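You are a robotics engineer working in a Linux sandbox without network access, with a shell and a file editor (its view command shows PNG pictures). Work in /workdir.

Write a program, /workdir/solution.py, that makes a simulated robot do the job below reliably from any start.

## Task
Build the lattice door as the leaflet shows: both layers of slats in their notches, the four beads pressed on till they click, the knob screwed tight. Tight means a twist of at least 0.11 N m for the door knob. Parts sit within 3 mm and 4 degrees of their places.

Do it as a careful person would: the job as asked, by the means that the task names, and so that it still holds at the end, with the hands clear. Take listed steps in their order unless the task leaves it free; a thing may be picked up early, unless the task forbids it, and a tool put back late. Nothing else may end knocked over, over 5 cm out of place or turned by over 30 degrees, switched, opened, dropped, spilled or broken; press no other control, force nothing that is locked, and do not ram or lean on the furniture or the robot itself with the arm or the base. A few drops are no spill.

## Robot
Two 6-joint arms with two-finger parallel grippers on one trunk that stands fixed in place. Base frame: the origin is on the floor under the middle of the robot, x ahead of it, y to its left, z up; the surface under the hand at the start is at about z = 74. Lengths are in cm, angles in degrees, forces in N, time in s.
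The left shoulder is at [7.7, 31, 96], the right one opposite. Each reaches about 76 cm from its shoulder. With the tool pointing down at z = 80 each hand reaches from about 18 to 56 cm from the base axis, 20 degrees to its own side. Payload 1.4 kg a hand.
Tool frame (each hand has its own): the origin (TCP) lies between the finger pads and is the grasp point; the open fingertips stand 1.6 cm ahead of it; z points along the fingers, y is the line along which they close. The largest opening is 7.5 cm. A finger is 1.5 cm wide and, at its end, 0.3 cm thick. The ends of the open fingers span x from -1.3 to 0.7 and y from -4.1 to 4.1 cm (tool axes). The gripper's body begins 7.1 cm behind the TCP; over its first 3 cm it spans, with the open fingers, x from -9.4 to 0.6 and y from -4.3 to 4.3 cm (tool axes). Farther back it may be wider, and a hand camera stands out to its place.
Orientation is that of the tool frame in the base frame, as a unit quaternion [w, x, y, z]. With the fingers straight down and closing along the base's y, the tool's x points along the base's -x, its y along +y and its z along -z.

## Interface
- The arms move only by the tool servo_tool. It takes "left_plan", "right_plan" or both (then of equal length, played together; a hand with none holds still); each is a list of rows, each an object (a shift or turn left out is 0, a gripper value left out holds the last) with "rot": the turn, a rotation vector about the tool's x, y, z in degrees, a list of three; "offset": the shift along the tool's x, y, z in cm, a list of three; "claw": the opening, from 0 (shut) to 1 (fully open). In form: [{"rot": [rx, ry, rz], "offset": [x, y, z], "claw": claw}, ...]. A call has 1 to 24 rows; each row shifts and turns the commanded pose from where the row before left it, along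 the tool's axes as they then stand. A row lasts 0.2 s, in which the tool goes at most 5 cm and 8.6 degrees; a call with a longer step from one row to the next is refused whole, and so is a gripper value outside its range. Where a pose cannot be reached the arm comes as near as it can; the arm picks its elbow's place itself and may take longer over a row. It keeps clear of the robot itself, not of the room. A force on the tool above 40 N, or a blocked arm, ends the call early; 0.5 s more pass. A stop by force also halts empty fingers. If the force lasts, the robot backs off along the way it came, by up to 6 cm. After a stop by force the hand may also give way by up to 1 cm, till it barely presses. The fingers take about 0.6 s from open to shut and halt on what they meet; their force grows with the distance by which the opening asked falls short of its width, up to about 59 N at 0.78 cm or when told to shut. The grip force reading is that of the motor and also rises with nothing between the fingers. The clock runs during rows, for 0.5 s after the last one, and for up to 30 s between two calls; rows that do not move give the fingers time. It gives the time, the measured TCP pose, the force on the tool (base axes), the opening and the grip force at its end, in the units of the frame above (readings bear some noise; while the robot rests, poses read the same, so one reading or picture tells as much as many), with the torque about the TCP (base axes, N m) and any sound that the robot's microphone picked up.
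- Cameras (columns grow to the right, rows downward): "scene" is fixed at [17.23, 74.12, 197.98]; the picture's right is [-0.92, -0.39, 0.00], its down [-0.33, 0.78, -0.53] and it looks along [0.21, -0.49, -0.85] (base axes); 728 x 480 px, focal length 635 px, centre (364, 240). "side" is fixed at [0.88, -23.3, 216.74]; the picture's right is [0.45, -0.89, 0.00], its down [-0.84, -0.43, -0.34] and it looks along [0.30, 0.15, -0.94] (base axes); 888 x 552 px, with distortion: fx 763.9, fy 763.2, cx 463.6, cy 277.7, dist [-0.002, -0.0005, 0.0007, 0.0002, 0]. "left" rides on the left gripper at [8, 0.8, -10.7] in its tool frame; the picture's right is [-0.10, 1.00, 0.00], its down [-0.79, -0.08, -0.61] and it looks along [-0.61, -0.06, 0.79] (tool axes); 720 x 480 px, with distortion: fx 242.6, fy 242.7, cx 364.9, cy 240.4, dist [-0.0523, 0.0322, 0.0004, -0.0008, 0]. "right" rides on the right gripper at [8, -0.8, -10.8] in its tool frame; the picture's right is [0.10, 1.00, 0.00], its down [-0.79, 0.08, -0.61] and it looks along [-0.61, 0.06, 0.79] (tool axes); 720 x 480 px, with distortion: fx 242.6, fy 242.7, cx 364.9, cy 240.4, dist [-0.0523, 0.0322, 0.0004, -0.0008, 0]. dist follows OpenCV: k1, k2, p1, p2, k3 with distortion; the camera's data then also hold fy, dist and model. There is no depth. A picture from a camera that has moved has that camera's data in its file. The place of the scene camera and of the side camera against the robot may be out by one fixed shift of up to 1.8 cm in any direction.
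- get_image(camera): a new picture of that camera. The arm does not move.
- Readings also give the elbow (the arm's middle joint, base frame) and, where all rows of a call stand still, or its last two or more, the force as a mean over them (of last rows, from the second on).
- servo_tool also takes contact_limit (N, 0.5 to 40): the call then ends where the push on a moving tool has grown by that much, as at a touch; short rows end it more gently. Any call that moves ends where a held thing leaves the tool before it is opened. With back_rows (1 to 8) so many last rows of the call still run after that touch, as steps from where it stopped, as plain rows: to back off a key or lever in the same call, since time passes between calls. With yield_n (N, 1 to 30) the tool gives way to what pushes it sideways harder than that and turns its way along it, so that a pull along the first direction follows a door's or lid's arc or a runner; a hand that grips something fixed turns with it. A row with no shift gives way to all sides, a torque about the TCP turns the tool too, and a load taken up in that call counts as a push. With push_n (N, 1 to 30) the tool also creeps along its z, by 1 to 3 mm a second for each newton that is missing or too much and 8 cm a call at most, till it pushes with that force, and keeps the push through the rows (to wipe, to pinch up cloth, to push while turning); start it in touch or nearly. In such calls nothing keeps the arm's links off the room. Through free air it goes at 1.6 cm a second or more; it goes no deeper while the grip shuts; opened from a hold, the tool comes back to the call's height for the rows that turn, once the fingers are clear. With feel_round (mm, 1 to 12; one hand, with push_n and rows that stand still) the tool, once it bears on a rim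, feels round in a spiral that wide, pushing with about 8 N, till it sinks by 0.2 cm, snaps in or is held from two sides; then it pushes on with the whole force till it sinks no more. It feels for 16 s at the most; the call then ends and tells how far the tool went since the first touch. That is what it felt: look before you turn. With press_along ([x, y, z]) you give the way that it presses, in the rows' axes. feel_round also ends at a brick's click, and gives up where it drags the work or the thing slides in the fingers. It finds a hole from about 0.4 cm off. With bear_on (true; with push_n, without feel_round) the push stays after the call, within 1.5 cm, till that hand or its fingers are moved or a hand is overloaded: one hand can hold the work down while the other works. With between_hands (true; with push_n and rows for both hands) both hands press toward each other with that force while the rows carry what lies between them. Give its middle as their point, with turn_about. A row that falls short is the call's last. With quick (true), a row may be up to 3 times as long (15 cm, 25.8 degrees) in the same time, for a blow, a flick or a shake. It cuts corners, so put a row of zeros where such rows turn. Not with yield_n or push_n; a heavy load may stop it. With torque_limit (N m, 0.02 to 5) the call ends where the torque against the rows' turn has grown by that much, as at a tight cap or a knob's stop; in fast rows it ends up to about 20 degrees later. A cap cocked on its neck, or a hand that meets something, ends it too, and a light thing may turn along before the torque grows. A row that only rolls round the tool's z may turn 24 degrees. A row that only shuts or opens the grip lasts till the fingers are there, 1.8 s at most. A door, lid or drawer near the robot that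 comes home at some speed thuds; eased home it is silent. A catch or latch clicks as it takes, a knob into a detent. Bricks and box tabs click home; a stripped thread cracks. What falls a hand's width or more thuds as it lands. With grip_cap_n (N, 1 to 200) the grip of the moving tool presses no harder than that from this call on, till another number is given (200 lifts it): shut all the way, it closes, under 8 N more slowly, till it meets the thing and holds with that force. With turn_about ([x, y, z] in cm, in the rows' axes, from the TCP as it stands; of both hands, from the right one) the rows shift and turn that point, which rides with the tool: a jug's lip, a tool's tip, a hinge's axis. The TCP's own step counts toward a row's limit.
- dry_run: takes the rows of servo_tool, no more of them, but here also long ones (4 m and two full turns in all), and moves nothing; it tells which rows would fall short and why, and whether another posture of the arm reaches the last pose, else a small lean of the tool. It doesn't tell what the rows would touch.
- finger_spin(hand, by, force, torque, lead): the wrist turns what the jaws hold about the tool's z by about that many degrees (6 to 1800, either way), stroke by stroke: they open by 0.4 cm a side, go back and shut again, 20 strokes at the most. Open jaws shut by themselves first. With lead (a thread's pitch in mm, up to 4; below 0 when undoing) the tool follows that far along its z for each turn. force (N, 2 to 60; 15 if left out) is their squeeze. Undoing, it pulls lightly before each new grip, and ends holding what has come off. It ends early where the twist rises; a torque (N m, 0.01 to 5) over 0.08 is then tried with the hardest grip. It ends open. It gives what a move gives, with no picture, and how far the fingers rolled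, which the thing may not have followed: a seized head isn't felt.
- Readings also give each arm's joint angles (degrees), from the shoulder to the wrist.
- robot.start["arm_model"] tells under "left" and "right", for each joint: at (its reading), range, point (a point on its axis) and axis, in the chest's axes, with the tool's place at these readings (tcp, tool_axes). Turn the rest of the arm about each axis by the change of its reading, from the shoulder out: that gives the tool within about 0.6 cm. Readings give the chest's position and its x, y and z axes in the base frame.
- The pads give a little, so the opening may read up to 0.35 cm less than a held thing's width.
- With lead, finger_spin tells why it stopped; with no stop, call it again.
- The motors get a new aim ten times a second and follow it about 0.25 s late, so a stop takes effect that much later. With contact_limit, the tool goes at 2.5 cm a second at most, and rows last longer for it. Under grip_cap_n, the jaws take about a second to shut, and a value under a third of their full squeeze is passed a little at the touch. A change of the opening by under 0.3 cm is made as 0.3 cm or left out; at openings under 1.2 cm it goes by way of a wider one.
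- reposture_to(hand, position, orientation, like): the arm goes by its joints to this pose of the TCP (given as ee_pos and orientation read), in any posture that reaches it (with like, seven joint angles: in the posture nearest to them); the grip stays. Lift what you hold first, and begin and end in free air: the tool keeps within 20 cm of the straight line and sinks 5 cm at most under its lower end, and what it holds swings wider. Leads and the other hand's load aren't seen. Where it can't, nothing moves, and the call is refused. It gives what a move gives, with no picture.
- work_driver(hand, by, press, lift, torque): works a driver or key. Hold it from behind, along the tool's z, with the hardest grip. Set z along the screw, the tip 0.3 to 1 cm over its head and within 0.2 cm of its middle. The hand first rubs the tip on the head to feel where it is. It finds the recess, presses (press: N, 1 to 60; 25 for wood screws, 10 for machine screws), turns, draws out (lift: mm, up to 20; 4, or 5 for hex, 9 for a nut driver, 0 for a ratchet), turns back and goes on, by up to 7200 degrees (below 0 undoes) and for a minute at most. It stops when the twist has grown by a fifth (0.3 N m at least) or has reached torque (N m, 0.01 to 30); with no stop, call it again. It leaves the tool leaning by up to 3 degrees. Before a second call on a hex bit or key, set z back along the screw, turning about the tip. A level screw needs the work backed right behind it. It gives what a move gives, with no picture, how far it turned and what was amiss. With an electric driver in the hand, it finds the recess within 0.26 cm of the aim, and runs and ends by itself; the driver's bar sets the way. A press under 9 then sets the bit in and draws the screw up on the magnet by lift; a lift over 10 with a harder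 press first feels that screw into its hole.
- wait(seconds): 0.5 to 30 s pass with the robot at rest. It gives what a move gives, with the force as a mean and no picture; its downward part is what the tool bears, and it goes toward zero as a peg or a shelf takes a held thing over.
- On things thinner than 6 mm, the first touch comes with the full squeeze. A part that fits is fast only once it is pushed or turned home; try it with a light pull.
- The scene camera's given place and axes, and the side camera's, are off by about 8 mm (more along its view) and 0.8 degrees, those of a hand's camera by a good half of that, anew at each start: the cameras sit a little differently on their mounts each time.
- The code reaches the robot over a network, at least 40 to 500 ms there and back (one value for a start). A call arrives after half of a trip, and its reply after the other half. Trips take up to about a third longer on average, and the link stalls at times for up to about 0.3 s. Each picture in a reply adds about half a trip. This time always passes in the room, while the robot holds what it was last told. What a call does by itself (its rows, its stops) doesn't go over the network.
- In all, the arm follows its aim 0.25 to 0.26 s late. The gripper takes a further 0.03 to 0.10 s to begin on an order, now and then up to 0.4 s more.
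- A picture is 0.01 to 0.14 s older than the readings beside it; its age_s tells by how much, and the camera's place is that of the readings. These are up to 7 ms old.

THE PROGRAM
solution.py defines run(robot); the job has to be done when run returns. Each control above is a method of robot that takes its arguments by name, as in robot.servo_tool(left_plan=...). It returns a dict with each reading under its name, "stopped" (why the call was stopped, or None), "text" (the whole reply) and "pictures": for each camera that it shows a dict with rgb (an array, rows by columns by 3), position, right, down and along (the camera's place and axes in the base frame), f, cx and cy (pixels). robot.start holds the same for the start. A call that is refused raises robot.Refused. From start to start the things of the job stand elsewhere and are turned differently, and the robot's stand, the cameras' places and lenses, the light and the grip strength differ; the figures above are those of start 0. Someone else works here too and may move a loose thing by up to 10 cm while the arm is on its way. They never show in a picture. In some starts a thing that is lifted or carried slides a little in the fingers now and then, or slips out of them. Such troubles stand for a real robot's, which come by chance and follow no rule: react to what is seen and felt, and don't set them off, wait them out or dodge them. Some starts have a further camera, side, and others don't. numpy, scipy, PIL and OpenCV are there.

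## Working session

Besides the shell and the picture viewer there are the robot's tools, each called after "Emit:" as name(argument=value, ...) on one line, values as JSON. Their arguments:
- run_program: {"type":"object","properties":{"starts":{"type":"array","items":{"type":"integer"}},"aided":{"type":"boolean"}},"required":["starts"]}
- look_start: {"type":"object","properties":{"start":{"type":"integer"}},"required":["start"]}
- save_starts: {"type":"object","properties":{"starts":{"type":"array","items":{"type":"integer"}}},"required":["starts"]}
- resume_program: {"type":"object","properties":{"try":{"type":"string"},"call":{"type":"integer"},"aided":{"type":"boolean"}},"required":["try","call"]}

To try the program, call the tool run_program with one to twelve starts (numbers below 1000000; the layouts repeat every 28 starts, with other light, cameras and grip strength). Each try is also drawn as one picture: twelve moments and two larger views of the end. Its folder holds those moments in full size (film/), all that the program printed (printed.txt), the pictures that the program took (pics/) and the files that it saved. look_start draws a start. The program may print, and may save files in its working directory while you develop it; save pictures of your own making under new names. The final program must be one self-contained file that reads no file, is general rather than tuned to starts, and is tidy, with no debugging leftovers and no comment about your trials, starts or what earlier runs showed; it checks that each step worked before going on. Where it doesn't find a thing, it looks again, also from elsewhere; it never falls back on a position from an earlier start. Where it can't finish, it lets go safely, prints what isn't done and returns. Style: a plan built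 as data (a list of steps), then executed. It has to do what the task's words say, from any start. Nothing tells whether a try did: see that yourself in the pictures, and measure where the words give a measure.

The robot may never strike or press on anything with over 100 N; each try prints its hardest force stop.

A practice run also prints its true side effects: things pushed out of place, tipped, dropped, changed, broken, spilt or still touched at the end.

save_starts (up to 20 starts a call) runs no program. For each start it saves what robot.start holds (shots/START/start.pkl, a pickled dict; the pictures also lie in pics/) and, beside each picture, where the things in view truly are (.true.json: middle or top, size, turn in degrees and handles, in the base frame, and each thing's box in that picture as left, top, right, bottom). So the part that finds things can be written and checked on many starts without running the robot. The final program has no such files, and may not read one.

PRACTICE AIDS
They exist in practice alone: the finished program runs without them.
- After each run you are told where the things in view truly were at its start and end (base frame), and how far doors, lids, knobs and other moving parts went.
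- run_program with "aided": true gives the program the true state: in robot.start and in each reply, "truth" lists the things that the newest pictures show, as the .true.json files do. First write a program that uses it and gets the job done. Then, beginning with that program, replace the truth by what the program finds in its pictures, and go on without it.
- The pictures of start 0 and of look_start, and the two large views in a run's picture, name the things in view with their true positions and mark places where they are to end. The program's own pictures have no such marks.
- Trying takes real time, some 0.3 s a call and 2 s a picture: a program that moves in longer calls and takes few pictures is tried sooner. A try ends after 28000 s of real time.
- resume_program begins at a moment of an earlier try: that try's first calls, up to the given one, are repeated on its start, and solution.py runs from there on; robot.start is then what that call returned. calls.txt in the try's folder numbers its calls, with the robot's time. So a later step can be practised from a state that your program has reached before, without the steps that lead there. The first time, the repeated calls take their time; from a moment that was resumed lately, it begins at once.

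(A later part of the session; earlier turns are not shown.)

```bash
cd /workdir; cat src/p0_geometry.py src/p1_arm.py src/dev.py
```

```text
"""Builds the lattice door: two layers of slats, four beads and the knob.

The hand cameras do the measuring. The door frame serves as the target that
calibrates both arms, and every part is fitted by its edges on the table, in the
fingers and in its place. Lengths are in cm, angles in degrees, poses 4 x 4.
"""
import re
from collections import namedtuple
from functools import cached_property, partial

import cv2
import numpy as np
from numpy.linalg import inv, norm
from scipy.optimize import least_squares, linear_sum_assignment, minimize
from scipy.spatial.transform import Rotation

TABLE = 74.0


class Trouble(Exception):
    """A step did not work out."""


# ---------------------------------------------------------------- poses

def pose(shift=(0, 0, 0), turn=(0, 0, 0)):
    """The pose with this shift and rotation vector; both may be stacks."""
    shift, turn = np.broadcast_arrays(np.array(shift, float), np.array(turn, float))
    result = np.zeros(shift.shape[:-1] + (4, 4))
    turns = Rotation.from_rotvec(np.radians(turn.reshape(-1, 3)))
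    result[..., :3, :3] = turns.as_matrix().reshape(shift.shape + (3,))
    result[..., :3, 3] = shift
    result[..., 3, 3] = 1
    return result


def vec(x, y, z):
    return np.stack(np.broadcast_arrays(x, y, z), -1).astype(float)


def flat(x, y, z, yaw):
    return pose(vec(x, y, z), vec(0, 0, yaw))


def raised(poses, height):
    return pose((0, 0, height)) @ poses


def nudge(six):
    return pose(six[..., :3], six[..., 3:])


def twist(m):
    """Shift and rotation vector of a pose, the inverse of nudge."""
    turn = Rotation.from_matrix(m[..., :3, :3]).as_rotvec()
    return np.concatenate([m[..., :3, 3], np.degrees(turn)], -1)


def apply(m, points):
    shift = m[:3, 3] if m.ndim == 2 else m[..., None, :3, 3]
    return np.asarray(points, float) @ np.swapaxes(m[..., :3, :3], -1, -2) + shift


def yaw_of(m):
    return np.degrees(np.arctan2(m[..., 1, 0], m[..., 0, 0]))


def wrap(angle, period=360):
    return (angle + period / 2) % period - period / 2


def unit(v):
    return v / norm(v, axis=-1, keepdims=True)


def grid(*axes):
    """Every combination of the axes' values, one flat array an axis."""
    return [a.ravel() for a in np.meshgrid(*axes, indexing="ij")]


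DOWN = pose(turn=(0, 180, 0))


def hand_pose(x, y, z, yaw, lean=0, bank=0):
    """Fingers down; at yaw 0, lean points them toward +x and bank toward +y."""
    return flat(x, y, z, yaw) @ pose(turn=vec(bank, 0, 0)) @ pose(turn=vec(0, 180 - np.array(lean), 0))


# ---------------------------------------------------------------- kinematics

UPPER_ARM, FOREARM, WRIST, ELBOW_BEND = 26.40, 25.23, 7.4, 13.78
WRIST_TO_TCP = np.array([4.42, 0, 16.63])
# The upper front corner of the plate that carries the shoulders.
PLATE = np.array([15.4, 43.5, 83.5])
JOINT_LOW = np.array([-148, -88, 2, -88, 2, -118])
JOINT_HIGH = np.array([173, 118, 175, 88, 178, 118])


def shoulder(side):
    """The first joint's place; side is 1 for the left arm and -1 for the right."""
    return np.array([6.0, 30.0 * side, 96.0])


def forward(side, q):
    links = [((0, 0, 0), (0, 0, -side), 0), ((2, 0, 0), (0, 1, 0), 0),
             ((0, 0, UPPER_ARM), (0, 1, 0), -ELBOW_BEND), ((0, 0, FOREARM), (0, 1, 0), ELBOW_BEND),
             ((0, 0, WRIST), (-side, 0, 0), -90), ((0, 0, 0), (0, 0, -side), 0)]
    m = pose(shoulder(side))
    for i, (offset, axis, zero) in enumerate(links):
        m = m @ pose(offset, (q[..., i, None] + zero) * np.array(axis))
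    return m @ pose(WRIST_TO_TCP)


def inverse(side, m):
    """The joint angles for tool poses, and how far the arm could still stretch."""
    along = m[..., :3, 2]
    wrist = m[..., :3, 3] - m[..., :3, :3] @ WRIST_TO_TCP - shoulder(side)
    azimuth = np.arctan2(wrist[..., 1], wrist[..., 0])
    out, across = vec(np.cos(azimuth), np.sin(azimuth), 0), vec(-np.sin(azimuth), np.cos(azimuth), 0)
    swing = np.arcsin(np.clip((along * across).sum(-1), -1, 1))
    pitch = np.arctan2((along * out).sum(-1), along[..., 2]) % (2 * np.pi)
    r = norm(wrist[..., :2], axis=-1) - 2 - WRIST * np.sin(pitch)
    h = wrist[..., 2] - WRIST * np.cos(pitch)
    span = np.hypot(r, h)
    bend = np.arccos(np.clip((span ** 2 - UPPER_ARM ** 2 - FOREARM ** 2) / (2 * UPPER_ARM * FOREARM), -1, 1))
    lift = np.arctan2(r, h) - np.arctan2(FOREARM * np.sin(bend), UPPER_ARM + FOREARM * np.cos(bend))
    hinge = unit(np.cross(along, across))
    roll = np.arctan2((m[..., :3, 1] * hinge).sum(-1), (m[..., :3, 1] * np.cross(hinge, along)).sum(-1))
    q = np.stack([-side * azimuth, lift, bend, pitch - lift - bend, side * swing, -side * roll], -1)
    return np.degrees(q) + [0, 0, ELBOW_BEND, -ELBOW_BEND, 90, 0], UPPER_ARM + FOREARM - span


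# ---------------------------------------------------------------- arms

MAX_OPENING = 7.5
TIP = 1.6
# A finger's outline in tool axes: z, thickness, and x of its back edge.
FINGER = np.array([(1.2, 0.37, -0.92), (0.2, 0.53, -1.81), (-0.2, 0.59, -2.06), (-0.8, 0.70, -2.43),
                   (-1.2, 0.81, -2.68), (-3.2, 1.64, -3.93), (-5.2, 2.5, -5.2)])
FINGER_FRONT = 0.55
MOUNT = {"left": pose((7.98, 0.78, -10.72), (-28.46, -31.35, 91.77)),
         "right": pose((7.98, -0.78, -10.80), (-30.55, -27.72, 81.09))}
# The calibration: six joint zeros, the camera's mount, two wrist sags, the shoulder's two tilts and its shift.
USUAL_ERRORS = np.array([0.1, 0.9, 0.15, 0.2] + [0.0] * 8 + [0.7, 0.5, 0.0, -1.0, 0.17, 0.0, 0.09])
ERROR_SPREAD = np.array([0.5, 0.3, 0.3] + [2.2] * 3 + [0.4] * 6 + [0.2] * 2 + [0.25] * 2 + [0.15] * 3)
# The joints at which the fingertips are where they are read, whatever the joints' zeros.
HOME = inverse(1, hand_pose(38, 30, 90, 0))[0]
# N cm for each degree by which a joint trails its aim.
STIFFNESS = np.array([135] * 3 + [16.5] * 3)


class Arm:
    """One arm. Its goals and its tool are true poses; its aim is what the motors are told."""

    def __init__(self, robot, name, sounds):
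        self.robot, self.name, self.sounds = robot, name, sounds
        self.side = 1 if name == "left" else -1
        self.errors = USUAL_ERRORS
        self.held = None
        self.caution = 0.0
        self.read(robot.start)
        self.aim, self.aim_doubt = self.reading, 0.0

    def read(self, reply):
        self.reply = reply
        w, x, y, z = reply[self.name + "_orientation"]
        self.reading = pose(reply[self.name + "_ee_pos"], np.degrees(Rotation.from_quat([x, y, z, w]).as_rotvec()))
        self.q = inverse(self.side, self.reading)[0]
        self.width = reply[self.name + "_width"]
        self.sounds += re.findall("snap|click|pop", " ".join(re.findall("heard.*", reply["text"])))

    def joint_errors(self, q, errors):
        result = np.zeros(q.shape) + errors[:6]
        result[..., 3] += errors[12] * np.sin(np.radians(q[..., 1:4].sum(-1)))
        result[..., 4] += errors[13] * np.cos(np.radians(q[..., 4]))
        return result

    def footing(self, errors):
        usual, actual = forward(self.side, HOME + [USUAL_ERRORS[:6], errors[:6]])[:, :3, 3]
        return pose(shoulder(self.side) + errors[16:] + usual - actual, (*errors[14:16], 0)) @ pose(-shoulder(self.side))

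    def tool_at(self, q, errors=None):
        errors = self.errors if errors is None else errors
        return self.footing(errors) @ forward(self.side, q + self.joint_errors(q, errors))

    def joints_for(self, goals):
        """The joints' readings at these true poses, and how far the arm could still stretch."""
        q, slack = inverse(self.side, inv(self.footing(self.errors)) @ goals)
        return q - self.joint_errors(q - self.joint_errors(q, self.errors), self.errors), slack

    def mount(self, errors=None):
        return nudge((self.errors if errors is None else errors)[6:12]) @ MOUNT[self.name]

    @property
    def tool(self):
        return self.tool_at(self.q)

    @property
    def goal(self):
        return self.tool_at(inverse(self.side, self.aim)[0])

    def bearing(self, goal, points, forces):
        """The goal to aim at so that the soft arm, held up at this one, pushes with these forces at these points."""
        q, step = self.joints_for(goal)[0], 0.01
        moves = apply(self.tool_at(q + step * np.eye(6)) @ inv(self.tool_at(q)), points) - points
        return self.tool_at(q + (moves * forces).sum((1, 2)) / np.radians(step) / STIFFNESS)

    def steps(self, goals, speed):
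        """Rows that lead through the goals, each with the aim that it ends at."""
        aim, steps = self.aim, []
        for goal in goals:
            end = forward(self.side, self.joints_for(goal)[0])
            change = twist(inv(aim) @ end)
            count = int(max(norm(change[:3]) / speed, norm(change[3:]) / min(8, 2 + 2 * speed))) + 1
            shift = (end[:3, 3] - aim[:3, 3]) / count
            for _ in range(count):
                offset = aim[:3, :3].T @ shift
                aim = aim @ pose(offset, change[3:] / count)
                steps.append(({"offset": offset.tolist(), "rot": (change[3:] / count).tolist()}, aim))
        return steps

    def follow(self, goals, speed=3.5, rest=1, opening=None, **options):
        """Moves through the goals at speed cm a row. Returns why it stopped early, or None."""
        steps = self.steps(goals, speed)
        steps += [({"offset": [0, 0, 0]}, steps[-1][1] if steps else self.aim)] * rest
        claw = {} if opening is None else {"claw": float(np.clip(opening / MAX_OPENING, 0, 1))}
        for first in range(0, len(steps), 24):
            part = steps[first:first + 24]
            reply = self.robot.servo_tool(**{self.name + "_plan": [dict(row, **claw) for row, _ in part]}, **options)
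            self.read(reply)
            self.aim = part[-1][1]
            trace(self.name, "t %.0f" % reply["time_s"], "at", self.tool[:3, 3], "lag", self.reading[:3, 3] - self.aim[:3, 3], twist(inv(self.aim) @ self.reading)[3:], "w", self.width, remark(reply))
            if reply["stopped"] or "out of reach" in reply["text"]:
                self.lose_aim()
                return reply["stopped"] or "the arm fell short"
        return None

    def move(self, goals, **options):
        reason = self.follow(goals, **options)
        if reason:
            self.caution += 0.5 * ("out of reach" in self.reply["text"])
            raise Trouble(reason)

    def grip(self, opening):
        self.follow([], opening=opening)

    def lose_aim(self):
        """Notes that the robot itself has changed the aim."""
        self.aim, self.aim_doubt = self.reading, 1.0

    def recover_aim(self):
        """In free air, draws a doubtful aim toward the reading, less each time."""
        lag = twist(inv(self.aim) @ self.reading)
        if norm(lag[:3]) > 1:
            self.aim_doubt = 1.0
        self.aim = self.aim @ nudge(self.aim_doubt * lag)
        self.aim_doubt = max(0.6 * self.aim_doubt, min(self.aim_doubt, 0.15))


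import pickle, builtins, time as _time, traceback
np.set_printoptions(precision=2,suppress=True,linewidth=220)
_lf=[None]
def trace(*a):
    if _lf[0] is None:_lf[0]=open('log.txt','w')
    builtins.print(*[('%.2f'%x if isinstance(x,float) else x) for x in a],file=_lf[0],flush=True)
def remark(reply):
    keys=('time_s','left_','right_','chest','truth')
    t=[l for l in reply['text'].split('\n') if l.strip() and not l.startswith(keys) and 'joints allow' not in l]
    return ' | '.join(t)[:400]
_n=[0];TRUTH=[None]
def keep(view):
    _n[0]+=1;view.number=_n[0]
    d={k:v for k,v in view.__dict__.items() if k not in('arm','rgb')}
    d.update(name=view.arm.name,errors=view.arm.errors.copy(),truth=view.arm.reply.get('truth'),held=view.arm.held and (tuple(view.arm.held[0]),view.arm.held[1]))
    with open('views.pkl','ab') as f: pickle.dump(d,f)
    trace('view',_n[0],view.arm.name)
def truth(job,arm,place):
    arm.follow([]);T=arm.reply.get('truth')
    if not T:return
    f=[t for t in T if t['name']=='door frame']
    if not f:return
    f=f[0];F=flat(*f['centre'][:2],74,f['yaw'])@pose((-.35,0,0))@place.pose
    c=[t for t in T if place.kind.name in t['name']]
    if not c:return
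    t=min(c,key=lambda t:norm(t['centre']-F[:3,3]))
    trace('TRUTH',place.name,apply(inv(F),t['centre'])-[0,0,place.kind.size[2]/2],'yaw',float(wrap(t['yaw']-yaw_of(F),90)),'tilt',t['tilt'],'z',t['foot_top_z'],'frame',f['centre'],f['yaw'])
def checkpoint(job,name):
    d=dict(held=[a.held and (tuple(a.held[0]),a.held[1]) for a in job.arms],doubt=[a.aim_doubt for a in job.arms],errors=[a.errors for a in job.arms],aims=[a.aim for a in job.arms],door=job.door.pose,filled=len(job.door.filled),
           table={k:v for k,v in job.table.__dict__.items() if k!='parts'},parts=[(tuple(p.kind),p.pose) for p in job.table.parts])
    pickle.dump(d,open(f'cp_{name}.pkl','wb'));trace('CHECKPOINT',name,'call',CALLS[0],'t',max(a.reply['time_s'] for a in job.arms))
def restore(job,path):
    d=pickle.load(open(path,'rb'))
    for a,e,m in zip(job.arms,d['errors'],d['aims']):a.errors=e;a.aim=m
    for a,h,u in zip(job.arms,d.get('held',[None]*2),d.get('doubt',[0,0])):a.held=h and Load(Kind(*h[0]),h[1]);a.aim_doubt=u
    job.door.pose=d['door'];[job.door.add(p) for p in PLACES[:d['filled']]]
    job.table=Table.__new__(Table);job.table.__dict__.update(d['table']);job.table.parts=[Part(Kind(*k),p) for k,p in d['parts']]
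CALLS=[0]
class Counted:
    def __init__(s,r):s.r=r;s.start=r.start;s.Refused=r.Refused
    def __getattr__(s,n):
        def f(**k):
            CALLS[0]+=1;return getattr(s.r,n)(**k)
        return f


RESUME=None
def resume(bench):
    if not RESUME:return 0
    restore(bench,f'/workdir/runs/{RESUME[0]}/cp_{RESUME[1]}.pkl');return RESUME[1]+1
DROPS=[]
def test_drop(seat):
    i=PLACES.index(seat.place)
    if i not in DROPS:return
    DROPS.remove(i);r=np.random.default_rng(int(seat.arm.reply['time_s']*10));a=seat.arm
    g=seat.goal(up=CARRY-seat.place.pose[2,3]);p=g[:3,3]
    way=seat.bench.reach.way(a,a.goal,g);seat.bench.park(next(o for o in seat.bench.arms if o is not a))
    k=max(1,len(way)-1-r.integers(0,3));a.move(way[:k],speed=4.5)
    a.grip(4);a.follow([]);T=a.reply.get('truth') or []
    trace('TESTDROP',a.tool[:3,3],[(t['centre'],t['yaw'],t['tilt']) for t in T if t['name']==seat.place.kind.name and norm(np.array(t['centre'][:2])-a.tool[:2,3])<14])
    raise Trouble('test drop')
```

```bash
cd /workdir; cat src/p2_view.py src/p3_door.py
```

```text
# ---------------------------------------------------------------- pictures

Fit = namedtuple("Fit", "pose score points matched")


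def finger_edges(opening):
    z = np.arange(1.2, -3.3, -0.2)
    thick, back = (np.interp(-z, -FINGER[:, 0], FINGER[:, i]) for i in (1, 2))
    lines = [line * [1, side, 1] for side in (1, -1)
             for line in (vec(FINGER_FRONT, opening / 2 + thick, z), vec(back, opening / 2, z),
                          vec(np.linspace(-0.4, 0.25, 5), opening / 2, TIP))]
    return np.vstack(lines), unit(np.vstack([np.gradient(line, axis=0) for line in lines]))


def corners(size, bottom=0.0):
    """The corners of a box that stands on its origin."""
    length, width, height = size
    return vec(*grid([-length / 2, length / 2], [-width / 2, width / 2], [bottom, height]))


class View:
    """A picture of a hand camera, with the arm's joints at that moment."""

    def __init__(self, arm):
        picture = arm.robot.get_image(camera=arm.name)["pictures"][arm.name]
        self.arm, self.q, self.opening = arm, arm.q, arm.width
        self.rgb = picture["rgb"]
        self.focal = np.array([picture["f"], picture.get("fy", picture["f"])])
        self.centre = np.array([picture["cx"], picture["cy"]])
        self.dist = picture.get("dist", np.zeros(5))
        keep(self)

    @property
    def tool(self):
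        return self.arm.tool_at(self.q)

    @property
    def camera(self):
        return self.tool @ self.arm.mount()

    def project(self, points):
        """Pixels of points given in the camera's axes."""
        x, y = (points[..., i] / np.maximum(points[..., 2], 0.5) for i in (0, 1))
        k1, k2, p1, p2, k3 = self.dist
        r = x * x + y * y
        gain = 1 + r * (k1 + r * (k2 + r * k3))
        ideal = np.stack([x * gain + 2 * p1 * x * y + p2 * (r + 2 * x * x),
                          y * gain + 2 * p2 * x * y + p1 * (r + 2 * y * y)], -1)
        return ideal * self.focal + self.centre

    def mask(self, solids, margin=4):
        """The pixels that these convex solids cover, each given by points in the base frame."""
        covered = np.zeros(self.rgb.shape[:2], np.uint8)
        to_camera, share = inv(self.camera), np.linspace(0, 1, 25)[:, None, None, None]
        for solid in solids:
            points = apply(to_camera, solid)
            points = (share * points[:, None] + (1 - share) * points[None]).reshape(-1, 3)
            points = points[points[:, 2] > 0.4 * norm(points, axis=1)]
            if len(points):
                cv2.fillConvexPoly(covered, cv2.convexHull(self.project(points).round().astype(np.int32)), 1)
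        return cv2.dilate(covered, np.ones((2 * margin + 1,) * 2)) > 0

    def body_mask(self, margin=4):
        body = vec(*grid([-9.4, 1.2], [-4.6, 4.6], [-6.6, -14]))
        knuckles = vec(*grid([-6, 0.9], np.array([-1, 1]) * (self.opening / 2 + 2.7), [-5.2, -7.5]))
        return self.mask([apply(self.tool, solid) for solid in (body, knuckles)], margin)

    def gripper_mask(self, margin=4):
        outline = np.vstack([(TIP, 0.35, -0.6), FINGER])
        finger = np.array([(x, self.opening / 2 + y, z) for z, thick, back in outline
                           for x in (back, FINGER_FRONT) for y in (0, thick)])
        halves = [part * [1, side, 1] for side in (1, -1) for part in (finger[:20], finger[16:])]
        return self.mask([apply(self.tool, solid) for solid in halves], margin) | self.body_mask(margin)

    def in_sight(self, points, hidden):
        """Pixels of points in the camera's axes, and which of them the picture shows."""
        pixels = self.project(points)
        height, width = hidden.shape
        seen = (points[..., 2] > 1) & (pixels > 3).all(-1) & (pixels < (width - 4, height - 4)).all(-1)
        column, row = pixels[seen].astype(int).T
        seen[seen] = ~hidden[row, column]
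        return pixels, seen

    def shows(self, points):
        return self.in_sight(apply(inv(self.camera), points), self.gripper_mask())[1].all()

    def sample(self, image, pixels):
        pixels = pixels.astype(np.float32)
        return cv2.remap(image, pixels[..., 0], pixels[..., 1], cv2.INTER_LINEAR, borderMode=cv2.BORDER_REPLICATE)

    def nearest_edges(self, tone, pixels, along, radius):
        """For each pixel, the offset and the contrast of the likeliest edge across its line."""
        across = along[:, ::-1] * [-1, 1]
        offsets = np.arange(-radius - 1, radius + 1.01, 0.5)
        line = pixels[:, None] + across[:, None] * offsets[:, None]
        profile = sum(self.sample(tone, line + step * along[:, None]) for step in (-1, 0, 1)) / 3
        slope, offsets = profile[:, :-2] - profile[:, 2:], offsets[2:-2]
        slope = norm(slope, axis=2) if tone.ndim == 3 else np.maximum(slope, 0)
        before, middle, after = slope[:, :-2], slope[:, 1:-1], slope[:, 2:]
        merit = middle * (middle >= before) * (middle >= after) * np.exp(-0.5 * (offsets / radius) ** 2)
        best = np.arange(len(pixels)), merit.argmax(1)
        bend = np.minimum(before[best] - 2 * middle[best] + after[best], -1e-6)
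        offset = offsets[best[1]] + np.clip(0.25 * (before[best] - after[best]) / bend, -0.5, 0.5)
        return across, offset, middle[best] * (merit[best] > 4)

    def fit(self, edges, guess, spread, radii, hidden, by_colour=False, pivot=(0, 0, 0)):
        """The pose near the guess at which a model's edges lie on the picture's.

        edges(eye) gives points and directions in the model's axes; spread is the trust in
        the guess along these axes and about them at the pivot, radii the search widths in pixels.
        With by_colour only edges count that have wood on their left and the table on their right.
        """
        tone = 80 * np.clip(self.colours[..., 0], 0.05, 0.55) if by_colour else self.tone
        start, back, change = inv(self.camera) @ guess @ pose(pivot), inv(pose(pivot)), np.zeros(6)
        prior = 1 / np.array(spread, float) ** 2
        for radius in radii:
            model = start @ nudge(change) @ back
            points, directions = edges(inv(model)[:3, 3])
            pixels, seen = self.in_sight(apply(model, points), hidden)
            points, directions, pixels = points[seen], directions[seen], pixels[seen]
            if len(points) < 12:
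                return Fit(guess, 0.0, points, np.zeros(len(points), bool))
            along = unit(self.project(apply(model, points + 0.01 * directions)) - pixels)
            across, offset, contrast = self.nearest_edges(tone, pixels, along, radius)
            trust = np.minimum(contrast / 12, 1) ** 2 * min(1, 60 / len(points)) / 0.3 ** 2
            for _ in range(5):
                trials = start @ nudge(change + np.vstack([np.zeros(6), 0.001 * np.eye(6)])) @ back
                misses = ((self.project(apply(trials, points)) - pixels) * across).sum(-1) - offset
                miss, slopes = misses[0], (misses[1:] - misses[0]) / 0.001
                weighted = slopes * trust / (1 + (miss / (radius / 5 + 0.1)) ** 2)
                change -= np.linalg.solve(weighted @ slopes.T + np.diag(prior), weighted @ miss + prior * change)
        matched = (contrast > 0) & (abs(miss) < 0.4 * radii[-1])
        return Fit(self.camera @ start @ nudge(change) @ back, matched.mean(), points, matched)

    @cached_property
    def tone(self):
        return cv2.GaussianBlur((255 * (np.arange(256, dtype=np.float32) / 255) ** 1.3)[self.rgb], (0, 0), 0.6)

    @cached_property
    def colours(self):
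        """Redness, brightness and paleness of each pixel against the table's, all as logarithms."""
        red, green, blue = cv2.split(np.log(cv2.GaussianBlur(self.rgb.astype(np.float32), (0, 0), 0.8) + 4))
        colours = np.dstack([red - green, red, green - blue - 4 * (red - green)])
        plane = vec(*grid(np.arange(22, 76, 0.7), np.arange(-55, 55, 0.7), TABLE))
        pixels, seen = self.in_sight(apply(inv(self.camera), plane), self.gripper_mask(12))
        column, row = pixels[seen].astype(int).T
        found = colours[row, column]
        greenest = found[:, 0] < np.percentile(found[:, 0], 15) + 0.12
        return colours - np.median(found[greenest], axis=0)


# ---------------------------------------------------------------- the door and its parts
# The door's axes: the origin on the table under the window's middle, x toward the hinges.

Kind = namedtuple("Kind", "name size")
LONG_SLAT, MEDIUM_SLAT, SHORT_SLAT = SLATS = [
    Kind(name + " slat", (length, 1.8, 0.9)) for name, length in (("long", 28.6), ("medium", 20.6), ("short", 12.6))]
LONG_BEAD, SHORT_BEAD = BEADS = [Kind("long bead", (22.4, 2.4, 1.0)), Kind("short bead", (17.5, 2.4, 1.0))]
KNOB, LYING_KNOB = KNOBS = [Kind("knob", (2.45, 2.45, 3.3)), Kind("lying knob", (3.3, 2.45, 2.45))]
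BARS = SLATS + BEADS
# The knob's foot, neck and head as heights and radii, and its axes within those of the lying knob.
KNOB_PROFILE = [[(0, 1.03), (1.06, 1.03)], [(1.06, 0.67), (1.41, 0.67)], [(1.41, 0.67), (1.95, 1.21), (2.81, 1.21), (3.3, 0.57)]]
LYING = pose((0.8, 0, 1.225), (0, 84, 0)) @ pose((0, 0, -2.45))

FRAME_SIZE, WINDOW, FRAME_TOP, PIN_TOP = 28.0, 18.0, 2.6, 3.5
NOTCH_PLAY, SLAT_PITCH, BEAD_OFFSET, PIN_OFFSET, HOLE_RADIUS = 0.07, 4.0, 10.0, 7.1, 0.35
STUD = np.array([-12.8, 0, PIN_TOP])
FRAME_BOX = corners((FRAME_SIZE, FRAME_SIZE, FRAME_TOP))


class Place:
    """Where a part belongs in the door (x along it, y away from the door's middle, the origin
    on its underside), and how far from its middle the fingers may hold it there."""

    def __init__(self, name, kind, where, leeway):
        self.name, self.kind, self.pose, self.leeway = name, kind, where, leeway


def slat_layer(name, yaw, floor):
    return [Place(f"{name} {SLATS[abs(row)].name}", SLATS[abs(row)],
                  flat(0, 0, floor, yaw + 180 * (row < 0)) @ pose((0, SLAT_PITCH * abs(row), 0)),
                  SLATS[abs(row)].size[0] / 2 - 5.5) for row in (0, 1, -1, 2, -2)]


def bead_pair(kind, yaw):
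    return [Place(kind.name, kind, flat(0, 0, FRAME_TOP, yaw + turn) @ pose((0, BEAD_OFFSET, 0)), 5.0) for turn in (0, 180)]


LOWER_SLATS, UPPER_SLATS = slat_layer("lower", 45, 0.8), slat_layer("upper", 135, 1.7)
LONG_BEADS, SHORT_BEADS = bead_pair(LONG_BEAD, 0), bead_pair(SHORT_BEAD, 90)
KNOB_PLACE = Place("knob", KNOB, flat(*STUD[:2], FRAME_TOP, 0), 1.0)
PLACES = LOWER_SLATS + UPPER_SLATS + LONG_BEADS + SHORT_BEADS + [KNOB_PLACE]


def rim(length, width, step=0.3):
    """Points round a rectangle, with the rim's direction and its outward normal at each."""
    points, directions = [], []
    ends = vec(np.array([1, 1, -1, -1, 1]) * length / 2, np.array([-1, 1, 1, -1, -1]) * width / 2, 0)
    for a, b in zip(ends, ends[1:]):
        count = int(np.clip(norm(b - a) / step, 10, 60))
        points.append(a + (b - a) * ((np.arange(count) + 0.7) / (count + 0.4))[:, None])
        directions.append(np.tile(unit(b - a), (count, 1)))
    directions = np.vstack(directions)
    return np.vstack(points), directions, np.cross(directions, (0, 0, 1))


def circle(radius, count):
    angles = np.arange(count) * 2 * np.pi / count
    return radius * vec(np.cos(angles), np.sin(angles), 0)


def bar_outline(kind, eye):
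    """The outline of a slat or bead as seen from the eye."""
    points, directions, normals = rim(*kind.size[:2], 0.2)
    return points + vec(0, 0, kind.size[2] * (((eye - points) * normals).sum(1) <= 0)), directions


def bar_top(kind, eye):
    """The rim of a bar's top and of its holes."""
    points, directions, _ = rim(*kind.size[:2], 0.2)
    for x in (PIN_OFFSET, -PIN_OFFSET) if kind in BEADS else ():
        points = np.vstack([points, circle(HOLE_RADIUS, 14) + (x, 0, 0)])
        directions = np.vstack([directions, np.cross(circle(1, 14), (0, 0, 1))])
    return points + (0, 0, kind.size[2]), directions


def bar_edges(kind, eye):
    """A bar's outline, with its holes and the top of the end that faces the eye."""
    points, directions = bar_top(kind, eye)
    at_end = abs(points[:, 0]) > kind.size[0] / 2 - 0.01
    inner = (abs(points[:, 1]) < kind.size[1] / 2 - 0.01) & (~at_end | (eye[0] / points[:, 0] > 1))
    return [np.vstack([outer, own[inner]]) for outer, own in zip(bar_outline(kind, eye), (points, directions))]


def notch_for(place):
    return place.pose, place.kind.size[0] + 2 * NOTCH_PLAY, place.kind.size[1] + 2 * NOTCH_PLAY, place.pose[2, 3]


class Door:
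    """The frame with the parts that are in it so far, as a relief of blocks: pose, length, width and height."""

    def __init__(self):
        self.pose, self.filled = None, []
        self.blocks = ([(np.eye(4), FRAME_SIZE, FRAME_SIZE, FRAME_TOP)] + [notch_for(place) for place in UPPER_SLATS + LOWER_SLATS]
                       + [(np.eye(4), WINDOW, WINDOW, 0)])
        self.steps = [self.steps_round(block) for block in self.blocks]

    @property
    def solid(self):
        return apply(self.pose, FRAME_BOX)

    def axis_toward(self, direction):
        """The direction along the frame's rails that is nearest to this one."""
        axes = (self.pose @ flat(0, 0, 0, [0, 90, 180, 270]))[:, :3, 0]
        return axes[(axes @ direction).argmax()]

    def add(self, place):
        self.filled.append(place)
        self.blocks.append((place.pose, *place.kind.size[:2], place.pose[2, 3] + place.kind.size[2]))
        self.steps = [self.steps_round(block) for block in self.blocks]

    def steps_round(self, block):
        """The relief's steps along a block's rim: feet, directions with the higher side on their
        left, heights, whether they rise from the table and whether they lie within the frame."""
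        where, length, width, _ = block
        line, along, out = rim(length, width, 0.25)
        line, along, out = apply(where, line) * [1, 1, 0], along @ where[:3, :3].T, out @ where[:3, :3].T
        sides = np.array([-0.12, -0.01, 0.01, 0.12])[:, None, None, None]
        levels = self.height(line + sides * out + np.array([-0.13, 0, 0.13])[:, None, None] * along)
        far_in, inside, outside, far_out = levels[:, 1]
        chosen = (np.ptp(levels, axis=1) == 0).all(0) & ((inside - outside) * (far_in - far_out) > 0.01)
        along *= np.sign(inside - outside)[:, None]
        high, low = np.maximum(inside, outside), np.minimum(inside, outside)
        return [a[chosen] for a in (line, along, high, low == 0, np.full(len(line), length != FRAME_SIZE))]

    def height(self, points):
        heights = np.zeros(points.shape[:-1])
        for block, length, width, top in self.blocks:
            local = abs((points[..., :2] - block[:2, 3]) @ block[:2, :2])
            heights[(local[..., 0] < length / 2) & (local[..., 1] < width / 2)] = top
        return heights

    def open_to(self, eye, points):
        """Which of these points the door does not hide from the eye."""
        rays = eye - points
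        share = np.linspace(0.02, 1, 16)[:, None] * (PIN_TOP + 0.2 - points[:, 2]) / rays[:, 2]
        way = points + share[..., None] * rays
        return (self.height(way) <= way[..., 2]).all(0)

    def edges(self, eye, outline_only=False):
        feet, directions, tops, on_table, inner = map(np.concatenate, zip(*self.steps))
        facing = ((eye - feet) * np.cross(directions, (0, 0, 1))).sum(1) > 0
        on_table &= ~(inner & bool(self.filled))
        at_foot = on_table & facing
        at_top = on_table & ~facing if outline_only else inner | ~facing
        points = np.vstack([feet[at_foot], (feet + vec(0, 0, tops))[at_top]])
        directions = np.vstack([directions[at_foot], directions[at_top]])
        seen = self.open_to(eye, points)
        return points[seen], directions[seen]

    def fit(self, view, guess, covered=()):
        """The door's pose in a picture, sought ever wider round the guess till it fits."""
        hidden = view.gripper_mask() | view.mask(covered)
        outline, fits = partial(self.edges, outline_only=True), []
        for doubt in range(3):
            start = guess
            if doubt > 1:
                start = view.fit(outline, start, [1.5] * 3 + [3] * 3, (36, 24, 16, 10), hidden, by_colour=True).pose
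            if doubt > 0:
                start = view.fit(outline, start, [0.5] * 3 + [1] * 3, (14, 9, 6), hidden).pose
            fits.append(view.fit(self.edges, start, [0.3] * 3 + [0.5] * 3, (6, 4, 3, 2), hidden))
            if fits[-1].score > 0.74 and is_door(fits[-1]):
                break
        return max(fits, key=lambda fit: fit.matched.sum())

    def search(self, view):
        """The best fit of the door anywhere in a picture, whichever way round it lies."""
        cell = 0.5
        xs, ys = np.arange(10, 90, cell), np.arange(-50, 50, cell)
        plane = vec(xs[:, None], ys[None], TABLE + FRAME_TOP / 2)
        pixels, seen = view.in_sight(apply(inv(view.camera), plane), view.gripper_mask(10))
        wood = view.sample(np.clip(view.colours[..., 0] / 0.2 - 1, -1, 1), pixels) * seen
        offsets = np.arange(-44, 45) * cell
        best = []
        for yaw in range(0, 90, 6):
            distance = abs(apply(flat(0, 0, 0, -yaw), vec(offsets[:, None], offsets[None], 0))).max(-1)
            zones = [distance < WINDOW / 2 - 0.5, distance < FRAME_SIZE / 2 + 0.5, distance < FRAME_SIZE / 2 + 2.5]
            pattern = np.select(zones, [0.18 * min(len(self.filled), 10) - 1.5, 1, -1])
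            match = cv2.filter2D(wood, -1, pattern, borderType=cv2.BORDER_CONSTANT)
            row, column = np.unravel_index(match.argmax(), match.shape)
            best.append((match.max(), xs[row], ys[column], yaw))
        _, x, y, yaw = max(best)
        return self.fit(view, flat(x, y, TABLE, yaw))

    def stud_sign(self, view, guess):
        """How much less red than the wood round it the spot is where the steel stud should be."""
        spots = np.vstack([STUD - vec(0, 0, np.linspace(0.1, 0.7, 4)), circle(1, 12) * (1, 1.6, 0) + (STUD[0], 0, FRAME_TOP)])
        pixels, seen = view.in_sight(apply(inv(view.camera) @ guess, spots), view.gripper_mask())
        redness = view.sample(view.colours[..., 0], pixels[None])[0]
        return (np.median(redness[4:]) - redness[:4].mean()) * seen.all()


def is_door(fit):
    return fit.score > 0.55 and fit.matched.sum() > 130


def locate_fingers(view):
    """Where the middle between the open fingers lies in the camera's axes, or None."""
    fit = view.fit(lambda eye: finger_edges(view.opening), view.tool, [0.5] * 6, (16, 10, 6, 3, 2), np.zeros(view.rgb.shape[:2], bool))
    return (inv(view.camera) @ fit.pose)[:3, 3] if fit.score > 0.75 else None


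def calibrate(arms, sightings, fingers, door_pose):
    """Fits the arms' errors to the door as their cameras saw it. Returns its pose and the misfits in cm.

    sightings holds (arm, joints, the door in the camera's axes), fingers (arm, the TCP in these axes).
    """
    count = len(ERROR_SPREAD)

    def misfits(x):
        door = inv(flat(x[-3], x[-2], TABLE, x[-1]))
        views, rest = [], []
        for index, arm in enumerate(arms):
            errors = x[index * count:(index + 1) * count]
            own = [(q, seen) for other, q, seen in sightings if other is arm]
            if own:
                q, seen = map(np.array, zip(*own))
                views.append(twist(door @ arm.tool_at(q, errors) @ arm.mount(errors) @ seen))
            tips = [tip for other, tip in fingers if other is arm]
            if tips:
                rest.append(apply(arm.mount(errors), np.median(tips, axis=0)) / 0.04)
            rest.append((errors - USUAL_ERRORS) / ERROR_SPREAD)
        return np.vstack(views), np.concatenate(rest)

    def residuals(x):
        views, rest = misfits(x)
        return np.concatenate([(views / ([0.09] * 3 + [0.17] * 3)).ravel(), rest])

    start = np.concatenate([arm.errors for arm in arms] + [door_pose[:2, 3], [yaw_of(door_pose)]])
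    x = least_squares(residuals, start, loss="soft_l1", f_scale=2, max_nfev=30).x
    for index, arm in enumerate(arms):
        arm.errors = x[index * count:(index + 1) * count]
    return flat(x[-3], x[-2], TABLE, x[-1]), norm(misfits(x)[0][:, :3], axis=1)
```

```bash
cd /workdir; cat src/p6_job.py
```

```text
# ---------------------------------------------------------------- looking and handling

# Where the left hand looks from in a survey: x, y, z, yaw, lean. The right hand mirrors it.
SURVEY = [(28, 45, 95, 20, 0), (42, 50, 102, 20, 30), (42, 24, 102, -8, 30),
          (28, 22, 95, -15, 0), (28, 4, 95, -25, 0), (38, 4, 101, -20, 22)]
# Close looks at the door for the calibration: distance short of its middle, z, yaw, lean, bank.
CLOSE_LOOKS = [(4, 86, 0, 20, 0), (10, 86, 60, 0, 0), (8, 88, 0, 10, 20), (10, 86, -60, 0, 0), (8, 88, 0, 10, -20), (10, 84, 0, 0, 0)]

# What a hand holds: the part's kind and its pose in tool axes.
Load = namedtuple("Load", "kind pose")


def squared(held):
    """A part's pose in tool axes once the pads have squared it up between them."""
    across = held[:3, 1] * np.sign(held[1, 1])
    return pose(held[:3, 3] * [1, 0, 1], np.degrees(np.cross(across, (0, 1, 0)))) @ pose(-held[:3, 3]) @ held


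def bar_score(fit, kind):
    """How well a bar fits, with extra weight on its +x end and the hole beside it."""
    marks = (fit.points[:, 0] > 0) & (abs(fit.points[:, 1]) < kind.size[1] / 2 - 0.01)
    return fit.score + 0.2 * fit.matched[marks].sum() / max(marks.sum(), 10)


class Bench:
    """The arms, and what they have found out about the door and the table."""

    def __init__(self, robot):
        self.sounds = []
        self.arms = [Arm(robot, name, self.sounds) for name in ("left", "right")]
        self.door, self.table = Door(), None
        self.unfinished = None
        self.fallen = None
        self.slides = 0

    @property
    def clicked(self):
        return self.sounds[-1:] in (["snap"], ["click"])

    @property
    def reach(self):
        return Reach(self.door, self.table)

    @property
    def chooser(self):
        return Chooser(self.arms, self.reach)

    def swing(self, arm, goal, **options):
        load = arm.held and apply(arm.held.pose, spine(arm.held.kind))
        arm.move(self.reach.way(arm, arm.goal, goal, load), speed=4.5, **options)
        arm.recover_aim()

    def park(self, arm):
        if norm(twist(inv(arm.goal) @ PARK[arm.side])[:3]) > 4:
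            self.swing(arm, PARK[arm.side])

    def travel(self, arm, goal, **options):
        """Takes a hand through free air to the goal, with the other one out of its way."""
        self.park(next(other for other in self.arms if other is not arm))
        self.swing(arm, goal, **options)

    def look_from(self, arm, goal, **options):
        self.travel(arm, goal, **options)
        return View(arm)

    def look_round(self, arm):
        return [self.look_from(arm, hand_pose(x, y * arm.side, z, yaw * arm.side, lean), opening=MAX_OPENING)
                for x, y, z, yaw, lean in SURVEY]

    def look_at(self, points, direction):
        """A close picture of these points by the nearer hand, slanting from this direction."""
        arm = self.chooser.nearer_arm(points.mean(0))
        return self.look_from(arm, self.chooser.outlook(arm, points, direction), opening=0)

    def map_table(self, views):
        """Finds the parts in these pictures; if some are missing, looks behind the frame's rails as well."""
        self.table = Table(views, self.door)
        if len(self.table.parts) + len(self.door.filled) + bool(self.unfinished) < len(PLACES):
            trace("SECOND SURVEY", len(self.table.parts))
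            strip = vec(FRAME_SIZE / 2 + 2, np.linspace(-12, 12, 5), 0)
            sides = self.door.pose @ flat(0, 0, 0, [0, 90, 180, 270])
            self.table = Table(views + [self.look_at(apply(side, strip), side[:3, 0]) for side in sides], self.door)

    def facing_door(self, arm, short, z, yaw, lean, bank):
        """A pose on the line from the shoulder to the door's middle, short of it and within easy reach."""
        middle = self.door.pose[:3, 3]
        radius = min(norm((middle - shoulder(arm.side))[:2]) - short, 52 if lean > 15 else 46)
        return flat(*shoulder(arm.side)[:2], 0, azimuth_of(arm.side, middle)) @ hand_pose(radius, 0, z, yaw, lean, bank)

    def get_bearings(self):
        """Finds the door, calibrates both arms on it and surveys the table."""
        sightings, fingers, wide, close = [], [], [], []
        self.door.pose = None
        for arm in self.arms:
            arm.errors = USUAL_ERRORS

        def sight(view, fit):
            if is_door(fit) and len(fit.points) > 260:
                sightings.append((view.arm, view.q, inv(view.camera) @ fit.pose))
                self.door.pose, misfits = calibrate(self.arms, sightings, fingers, self.door.pose)
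                trace("sight", fit.score, len(fit.points), "misfit", misfits.mean(), misfits.max())
                if misfits.max() > 0.6 or norm(view.arm.errors[16:]) > 0.9:
                    raise Trouble("the door frame has moved")

        for arm in self.arms:
            views = self.look_round(arm)
            fingers += [(arm, tip) for tip in map(locate_fingers, views) if tip is not None]
            view, fit = self.search_door(views[-3:])
            sight(view, fit)
            for look in CLOSE_LOOKS:
                close.append(self.look_from(arm, self.facing_door(arm, *look)))
                sight(close[-1], self.door.fit(close[-1], self.door.pose))
            for other in views[2:]:
                if other is not view:
                    sight(other, self.door.fit(other, self.door.pose))
            if sum(seer is arm for seer, _, _ in sightings) < 5:
                raise Trouble("the door frame is not seen well enough")
            wide += views
        self.door.pose = max(self.door.pose @ HALF_TURNS, key=lambda way: sum(self.door.stud_sign(view, way) for view in close))
        self.map_table(wide)
        trace("door", self.door.pose[:2, 3], yaw_of(self.door.pose), [arm.errors for arm in self.arms])

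    def search_door(self, views):
        """Finds the door in these pictures. Returns the one that shows it best, and the fit."""
        view, fit = max(((view, self.door.search(view)) for view in views), key=lambda pair: pair[1].matched.sum())
        turned = fit.pose @ flat(0, 0, 0, [0, 90, 180, 270])
        if self.door.pose is not None:
            turned = turned[[abs(yaw_of(inv(self.door.pose) @ turned)).argmin()]]
        fit = max((self.door.fit(view, guess) for guess in turned), key=lambda fit: fit.score)
        trace("door search", fit.score, len(fit.points), fit.pose[:3, 3], yaw_of(fit.pose))
        if not is_door(fit):
            raise Trouble("the door frame is not to be seen")
        self.door.pose = level(fit.pose)
        return view, fit

    def survey(self):
        """Looks over the whole table again."""
        left, right = (self.look_round(arm) for arm in self.arms)
        self.search_door(left[-2:] + right[-2:])
        self.map_table(left + right)

    def see_door(self, view, *covered):
        """The door's pose as this arm meets it here; these solids may hide some of it."""
        held = view.arm.held
        if held:
            covered += (apply(view.tool @ held.pose, corners(held.kind.size)),)
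        fit = self.door.fit(view, self.door.pose, covered)
        trace("door fit", fit.score, len(fit.points), twist(inv(self.door.pose) @ fit.pose))
        if not is_door(fit) or norm(apply(fit.pose, FRAME_BOX) - self.door.solid, axis=1).max() > 1.5:
            raise Trouble("the door frame is not where it was")
        self.door.pose = level(fit.pose)
        return fit.pose

    def see_load(self, view):
        """Measures how a bar lies in the fingers, and makes sure that it has not slid in them."""
        kind, held = view.arm.held
        fit_bar = partial(view.fit, hidden=view.gripper_mask(1), pivot=inv(held)[:3, 3])
        guess, edges, loosely = view.tool @ held, partial(bar_edges, kind), (0.6, 0.03, 0.4, 0.1, 6, 0.4)
        rough = fit_bar(partial(bar_outline, kind), guess, loosely, (24, 14, 8), by_colour=True).pose
        steady = fit_bar(edges, guess, (0.3, 0.03, 0.02, 0.1, 0.2, 0.4), (5, 3, 2))
        slid = max(bar_score(fit_bar(edges, start, loosely, (8, 5, 3, 2)), kind) for start in (guess, rough))
        trace("load fit", steady.score, twist(inv(guess) @ steady.pose)[[0, 2, 4]], "gain", float(slid - bar_score(steady, kind)))
        if slid - bar_score(steady, kind) > 0.2 + 0.15 * self.slides:
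            self.slides += 1
            raise Trouble(f"the {kind.name} has slid in the fingers")
        view.arm.held = Load(kind, inv(view.tool) @ steady.pose)

    def sight_part(self, arm, part, origin, goal, opening):
        """Looks at a part from above the goal. Returns how far it is from where it was thought to be."""
        found = locate(self.look_from(arm, raised(goal, CARRY), opening=opening), part.kind, origin)
        if not found:
            raise Trouble(f"the {part.kind.name} is not where it was")
        part.kind, part.pose = found.kind, found.pose
        return found.pose @ inv(origin)

    def take(self, grasp):
        """Takes a part from the table. Returns False if it lies otherwise than the grasp expects."""
        arm, part, kind = grasp.arm, grasp.part, grasp.part.kind
        goal = grasp.origin @ grasp.tool
        change = self.sight_part(arm, part, grasp.origin, goal, kind.size[1] + GRIP_PLAY)
        if part.kind != kind or abs(yaw_of(change)) > 12 or self.reach.room(arm, change @ goal) < -0.6:
            return False
        self.lower(arm, change @ goal)
        self.table.parts.remove(part)
        self.grip(arm, kind, part.pose)
        arm.move(lifting(part.solid) @ change @ goal, speed=2.5)
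        if kind in BARS:
            self.see_load(View(arm))
        return True

    def lower(self, arm, goal):
        """Brings the open fingers down to the goal, making up for the joints' lag."""
        arm.move([raised(goal, 1.5)], speed=2.5, rest=0)
        arm.move([goal], speed=0.8)
        short = arm.tool[2, 3] - goal[2, 3]
        if short > 0.25:
            arm.move([raised(goal, -min(short, 0.8))], speed=0.4)

    def grip(self, arm, kind, where):
        held = squared(inv(arm.tool) @ where)
        arm.grip(0)
        if abs(arm.width + 0.15 - kind.size[1]) > 0.3:
            arm.grip(max(arm.width, kind.size[1]) + GRIP_PLAY)
            raise Trouble(f"the fingers missed the {kind.name}")
        arm.held = Load(kind, held)

    def release(self, arm):
        kind, arm.held = arm.held.kind, None
        arm.grip(kind.size[1] + GRIP_PLAY)

    def rise(self, arm):
        arm.move([raised(arm.goal, max(TABLE + CARRY + 1.7 - arm.goal[2, 3], 0))], speed=2)

    def put_down(self, arm, spot):
        axes = dict(rests(arm.held.kind))[spot.kind]
        goal = spot.pose @ inv(arm.held.pose @ axes)
        self.travel(arm, raised(goal, CARRY))
        arm.move([raised(goal, 1)], speed=2, rest=0)
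        arm.move([raised(goal, -0.25)], speed=0.4)
        self.table.parts.append(spot)
        self.release(arm)
        self.rise(arm)

    def drag(self, arm, start, shift, force):
        """Sets the shut fingertips down at start and moves them by the shift, pushing with the force."""
        arm.move([raised(start, 1.5)], speed=2, rest=0)
        way = pose(np.linspace(0, 1, int(norm(shift)) + 2)[:, None] * shift) @ start
        pushes = [arm.bearing(tool, apply(tool, [(0, 0, TIP)]), force * (1 if index else np.array([0, 0, 1]))) for index, tool in enumerate(way)]
        arm.follow([start] + pushes, speed=0.9, rest=2)
        arm.move([pose(-0.5 * unit(shift)) @ arm.tool], speed=1)
        self.rise(arm)

    def rake(self, part):
        """Pushes a part that no hand can take as it lies."""
        touch, origin = self.chooser.raking(part), part.pose
        if not touch:
            raise Trouble(f"the {part.kind.name} is out of reach")
        trace("RAKE", touch.arm.name, part.kind, touch.cost, touch.tool[:3, 3], touch.tool[:3, 2], touch.shift)
        tip = apply(touch.tool, (0, 0, TIP))
        down = 1.2 * (tip[2] < TABLE + 0.5)
        change = self.sight_part(touch.arm, part, origin, touch.tool, 0)
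        self.drag(touch.arm, pose(apply(change, tip) - tip) @ touch.tool, touch.shift, down * (unit(touch.shift) - (0, 0, 1)))
        self.survey()

    def fetch(self, place):
        """Gets the part for a place into a hand that can bring it there. Returns the grasp."""
        for _ in range(8):
            chooser = self.chooser
            part = chooser.part_for(place)
            grasp = chooser.direct(part, place, chooser.others(part)) or chooser.transfer(part, place)
            trace("=====", place.name, place.pose[:2, 3], part.kind.name, part.pose[:2, 3], *([grasp.cost, grasp.arm.name, twist(grasp.tool @ pose(turn=(180, 0, 0)))] if grasp else []), *(["SPOT", grasp.spot.kind.name, grasp.spot.pose[:2, 3], yaw_of(grasp.spot.pose)] if grasp and grasp.spot else []))
            if not grasp:
                self.rake(part)
            elif self.take(grasp):
                if not grasp.spot:
                    return grasp
                self.put_down(grasp.arm, grasp.spot)
        raise Trouble(f"no hand can bring a {place.kind.name} to its place")

    def empty_hands(self):
        """Lifts the hands and sets down what they still hold."""
        for arm in self.arms:
            arm.follow([])
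            if arm.held and abs(arm.width + 0.15 - arm.held.kind.size[1]) > 0.4:
                self.fallen = Part(arm.held.kind, arm.tool @ arm.held.pose)
                self.release(arm)
            if norm(twist(inv(arm.aim) @ arm.reading)[:3]) > 12:
                arm.lose_aim()
            self.rise(arm)
            if arm.held:
                chooser, kind = self.chooser, arm.held.kind
                others = chooser.others(None)
                _, spot = chooser.putting(arm, kind, inv(arm.held.pose), *chooser.spots(kind, None, others), others)
                self.put_down(arm, spot)

    def retrieve(self, fallen):
        """Looks for a bar that has fallen, and moves it to a free spot if it lies on the door or on other parts."""
        where = level(fallen.pose)
        around = apply(where, np.vstack([spine(fallen.kind), circle(8, 8)]))
        views = [self.look_at(around, side * where[:3, 1]) for side in (1, -1)]
        part = locate_fallen(views, fallen, self.door, self.table.parts)
        if not part or self.chooser.others(None)[footprint(part.solid)].min() > 0:
            return
        grasp = self.chooser.retrieving(part)
        if grasp:
            goal = grasp.origin @ grasp.tool
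            trace("RETRIEVE", grasp.arm.name, grasp.cost, goal[:3, 3])
            self.travel(grasp.arm, raised(goal, CARRY - 3), opening=part.kind.size[1] + 1.8)
            self.lower(grasp.arm, goal)
            self.fallen = part
            self.grip(grasp.arm, part.kind, grasp.origin)
            self.fallen = None
            grasp.arm.move([raised(goal, CARRY - 1)], speed=2)
            self.empty_hands()

    def regain(self):
        """After a trouble, brings the parts back to the table and looks it over."""
        self.empty_hands()
        fallen, self.fallen = self.fallen, None
        if fallen and fallen.kind not in KNOBS:
            self.retrieve(fallen)
        if self.table:
            self.survey()

    def withdraw(self):
        self.empty_hands()
        for arm in self.arms:
            self.park(arm)
```

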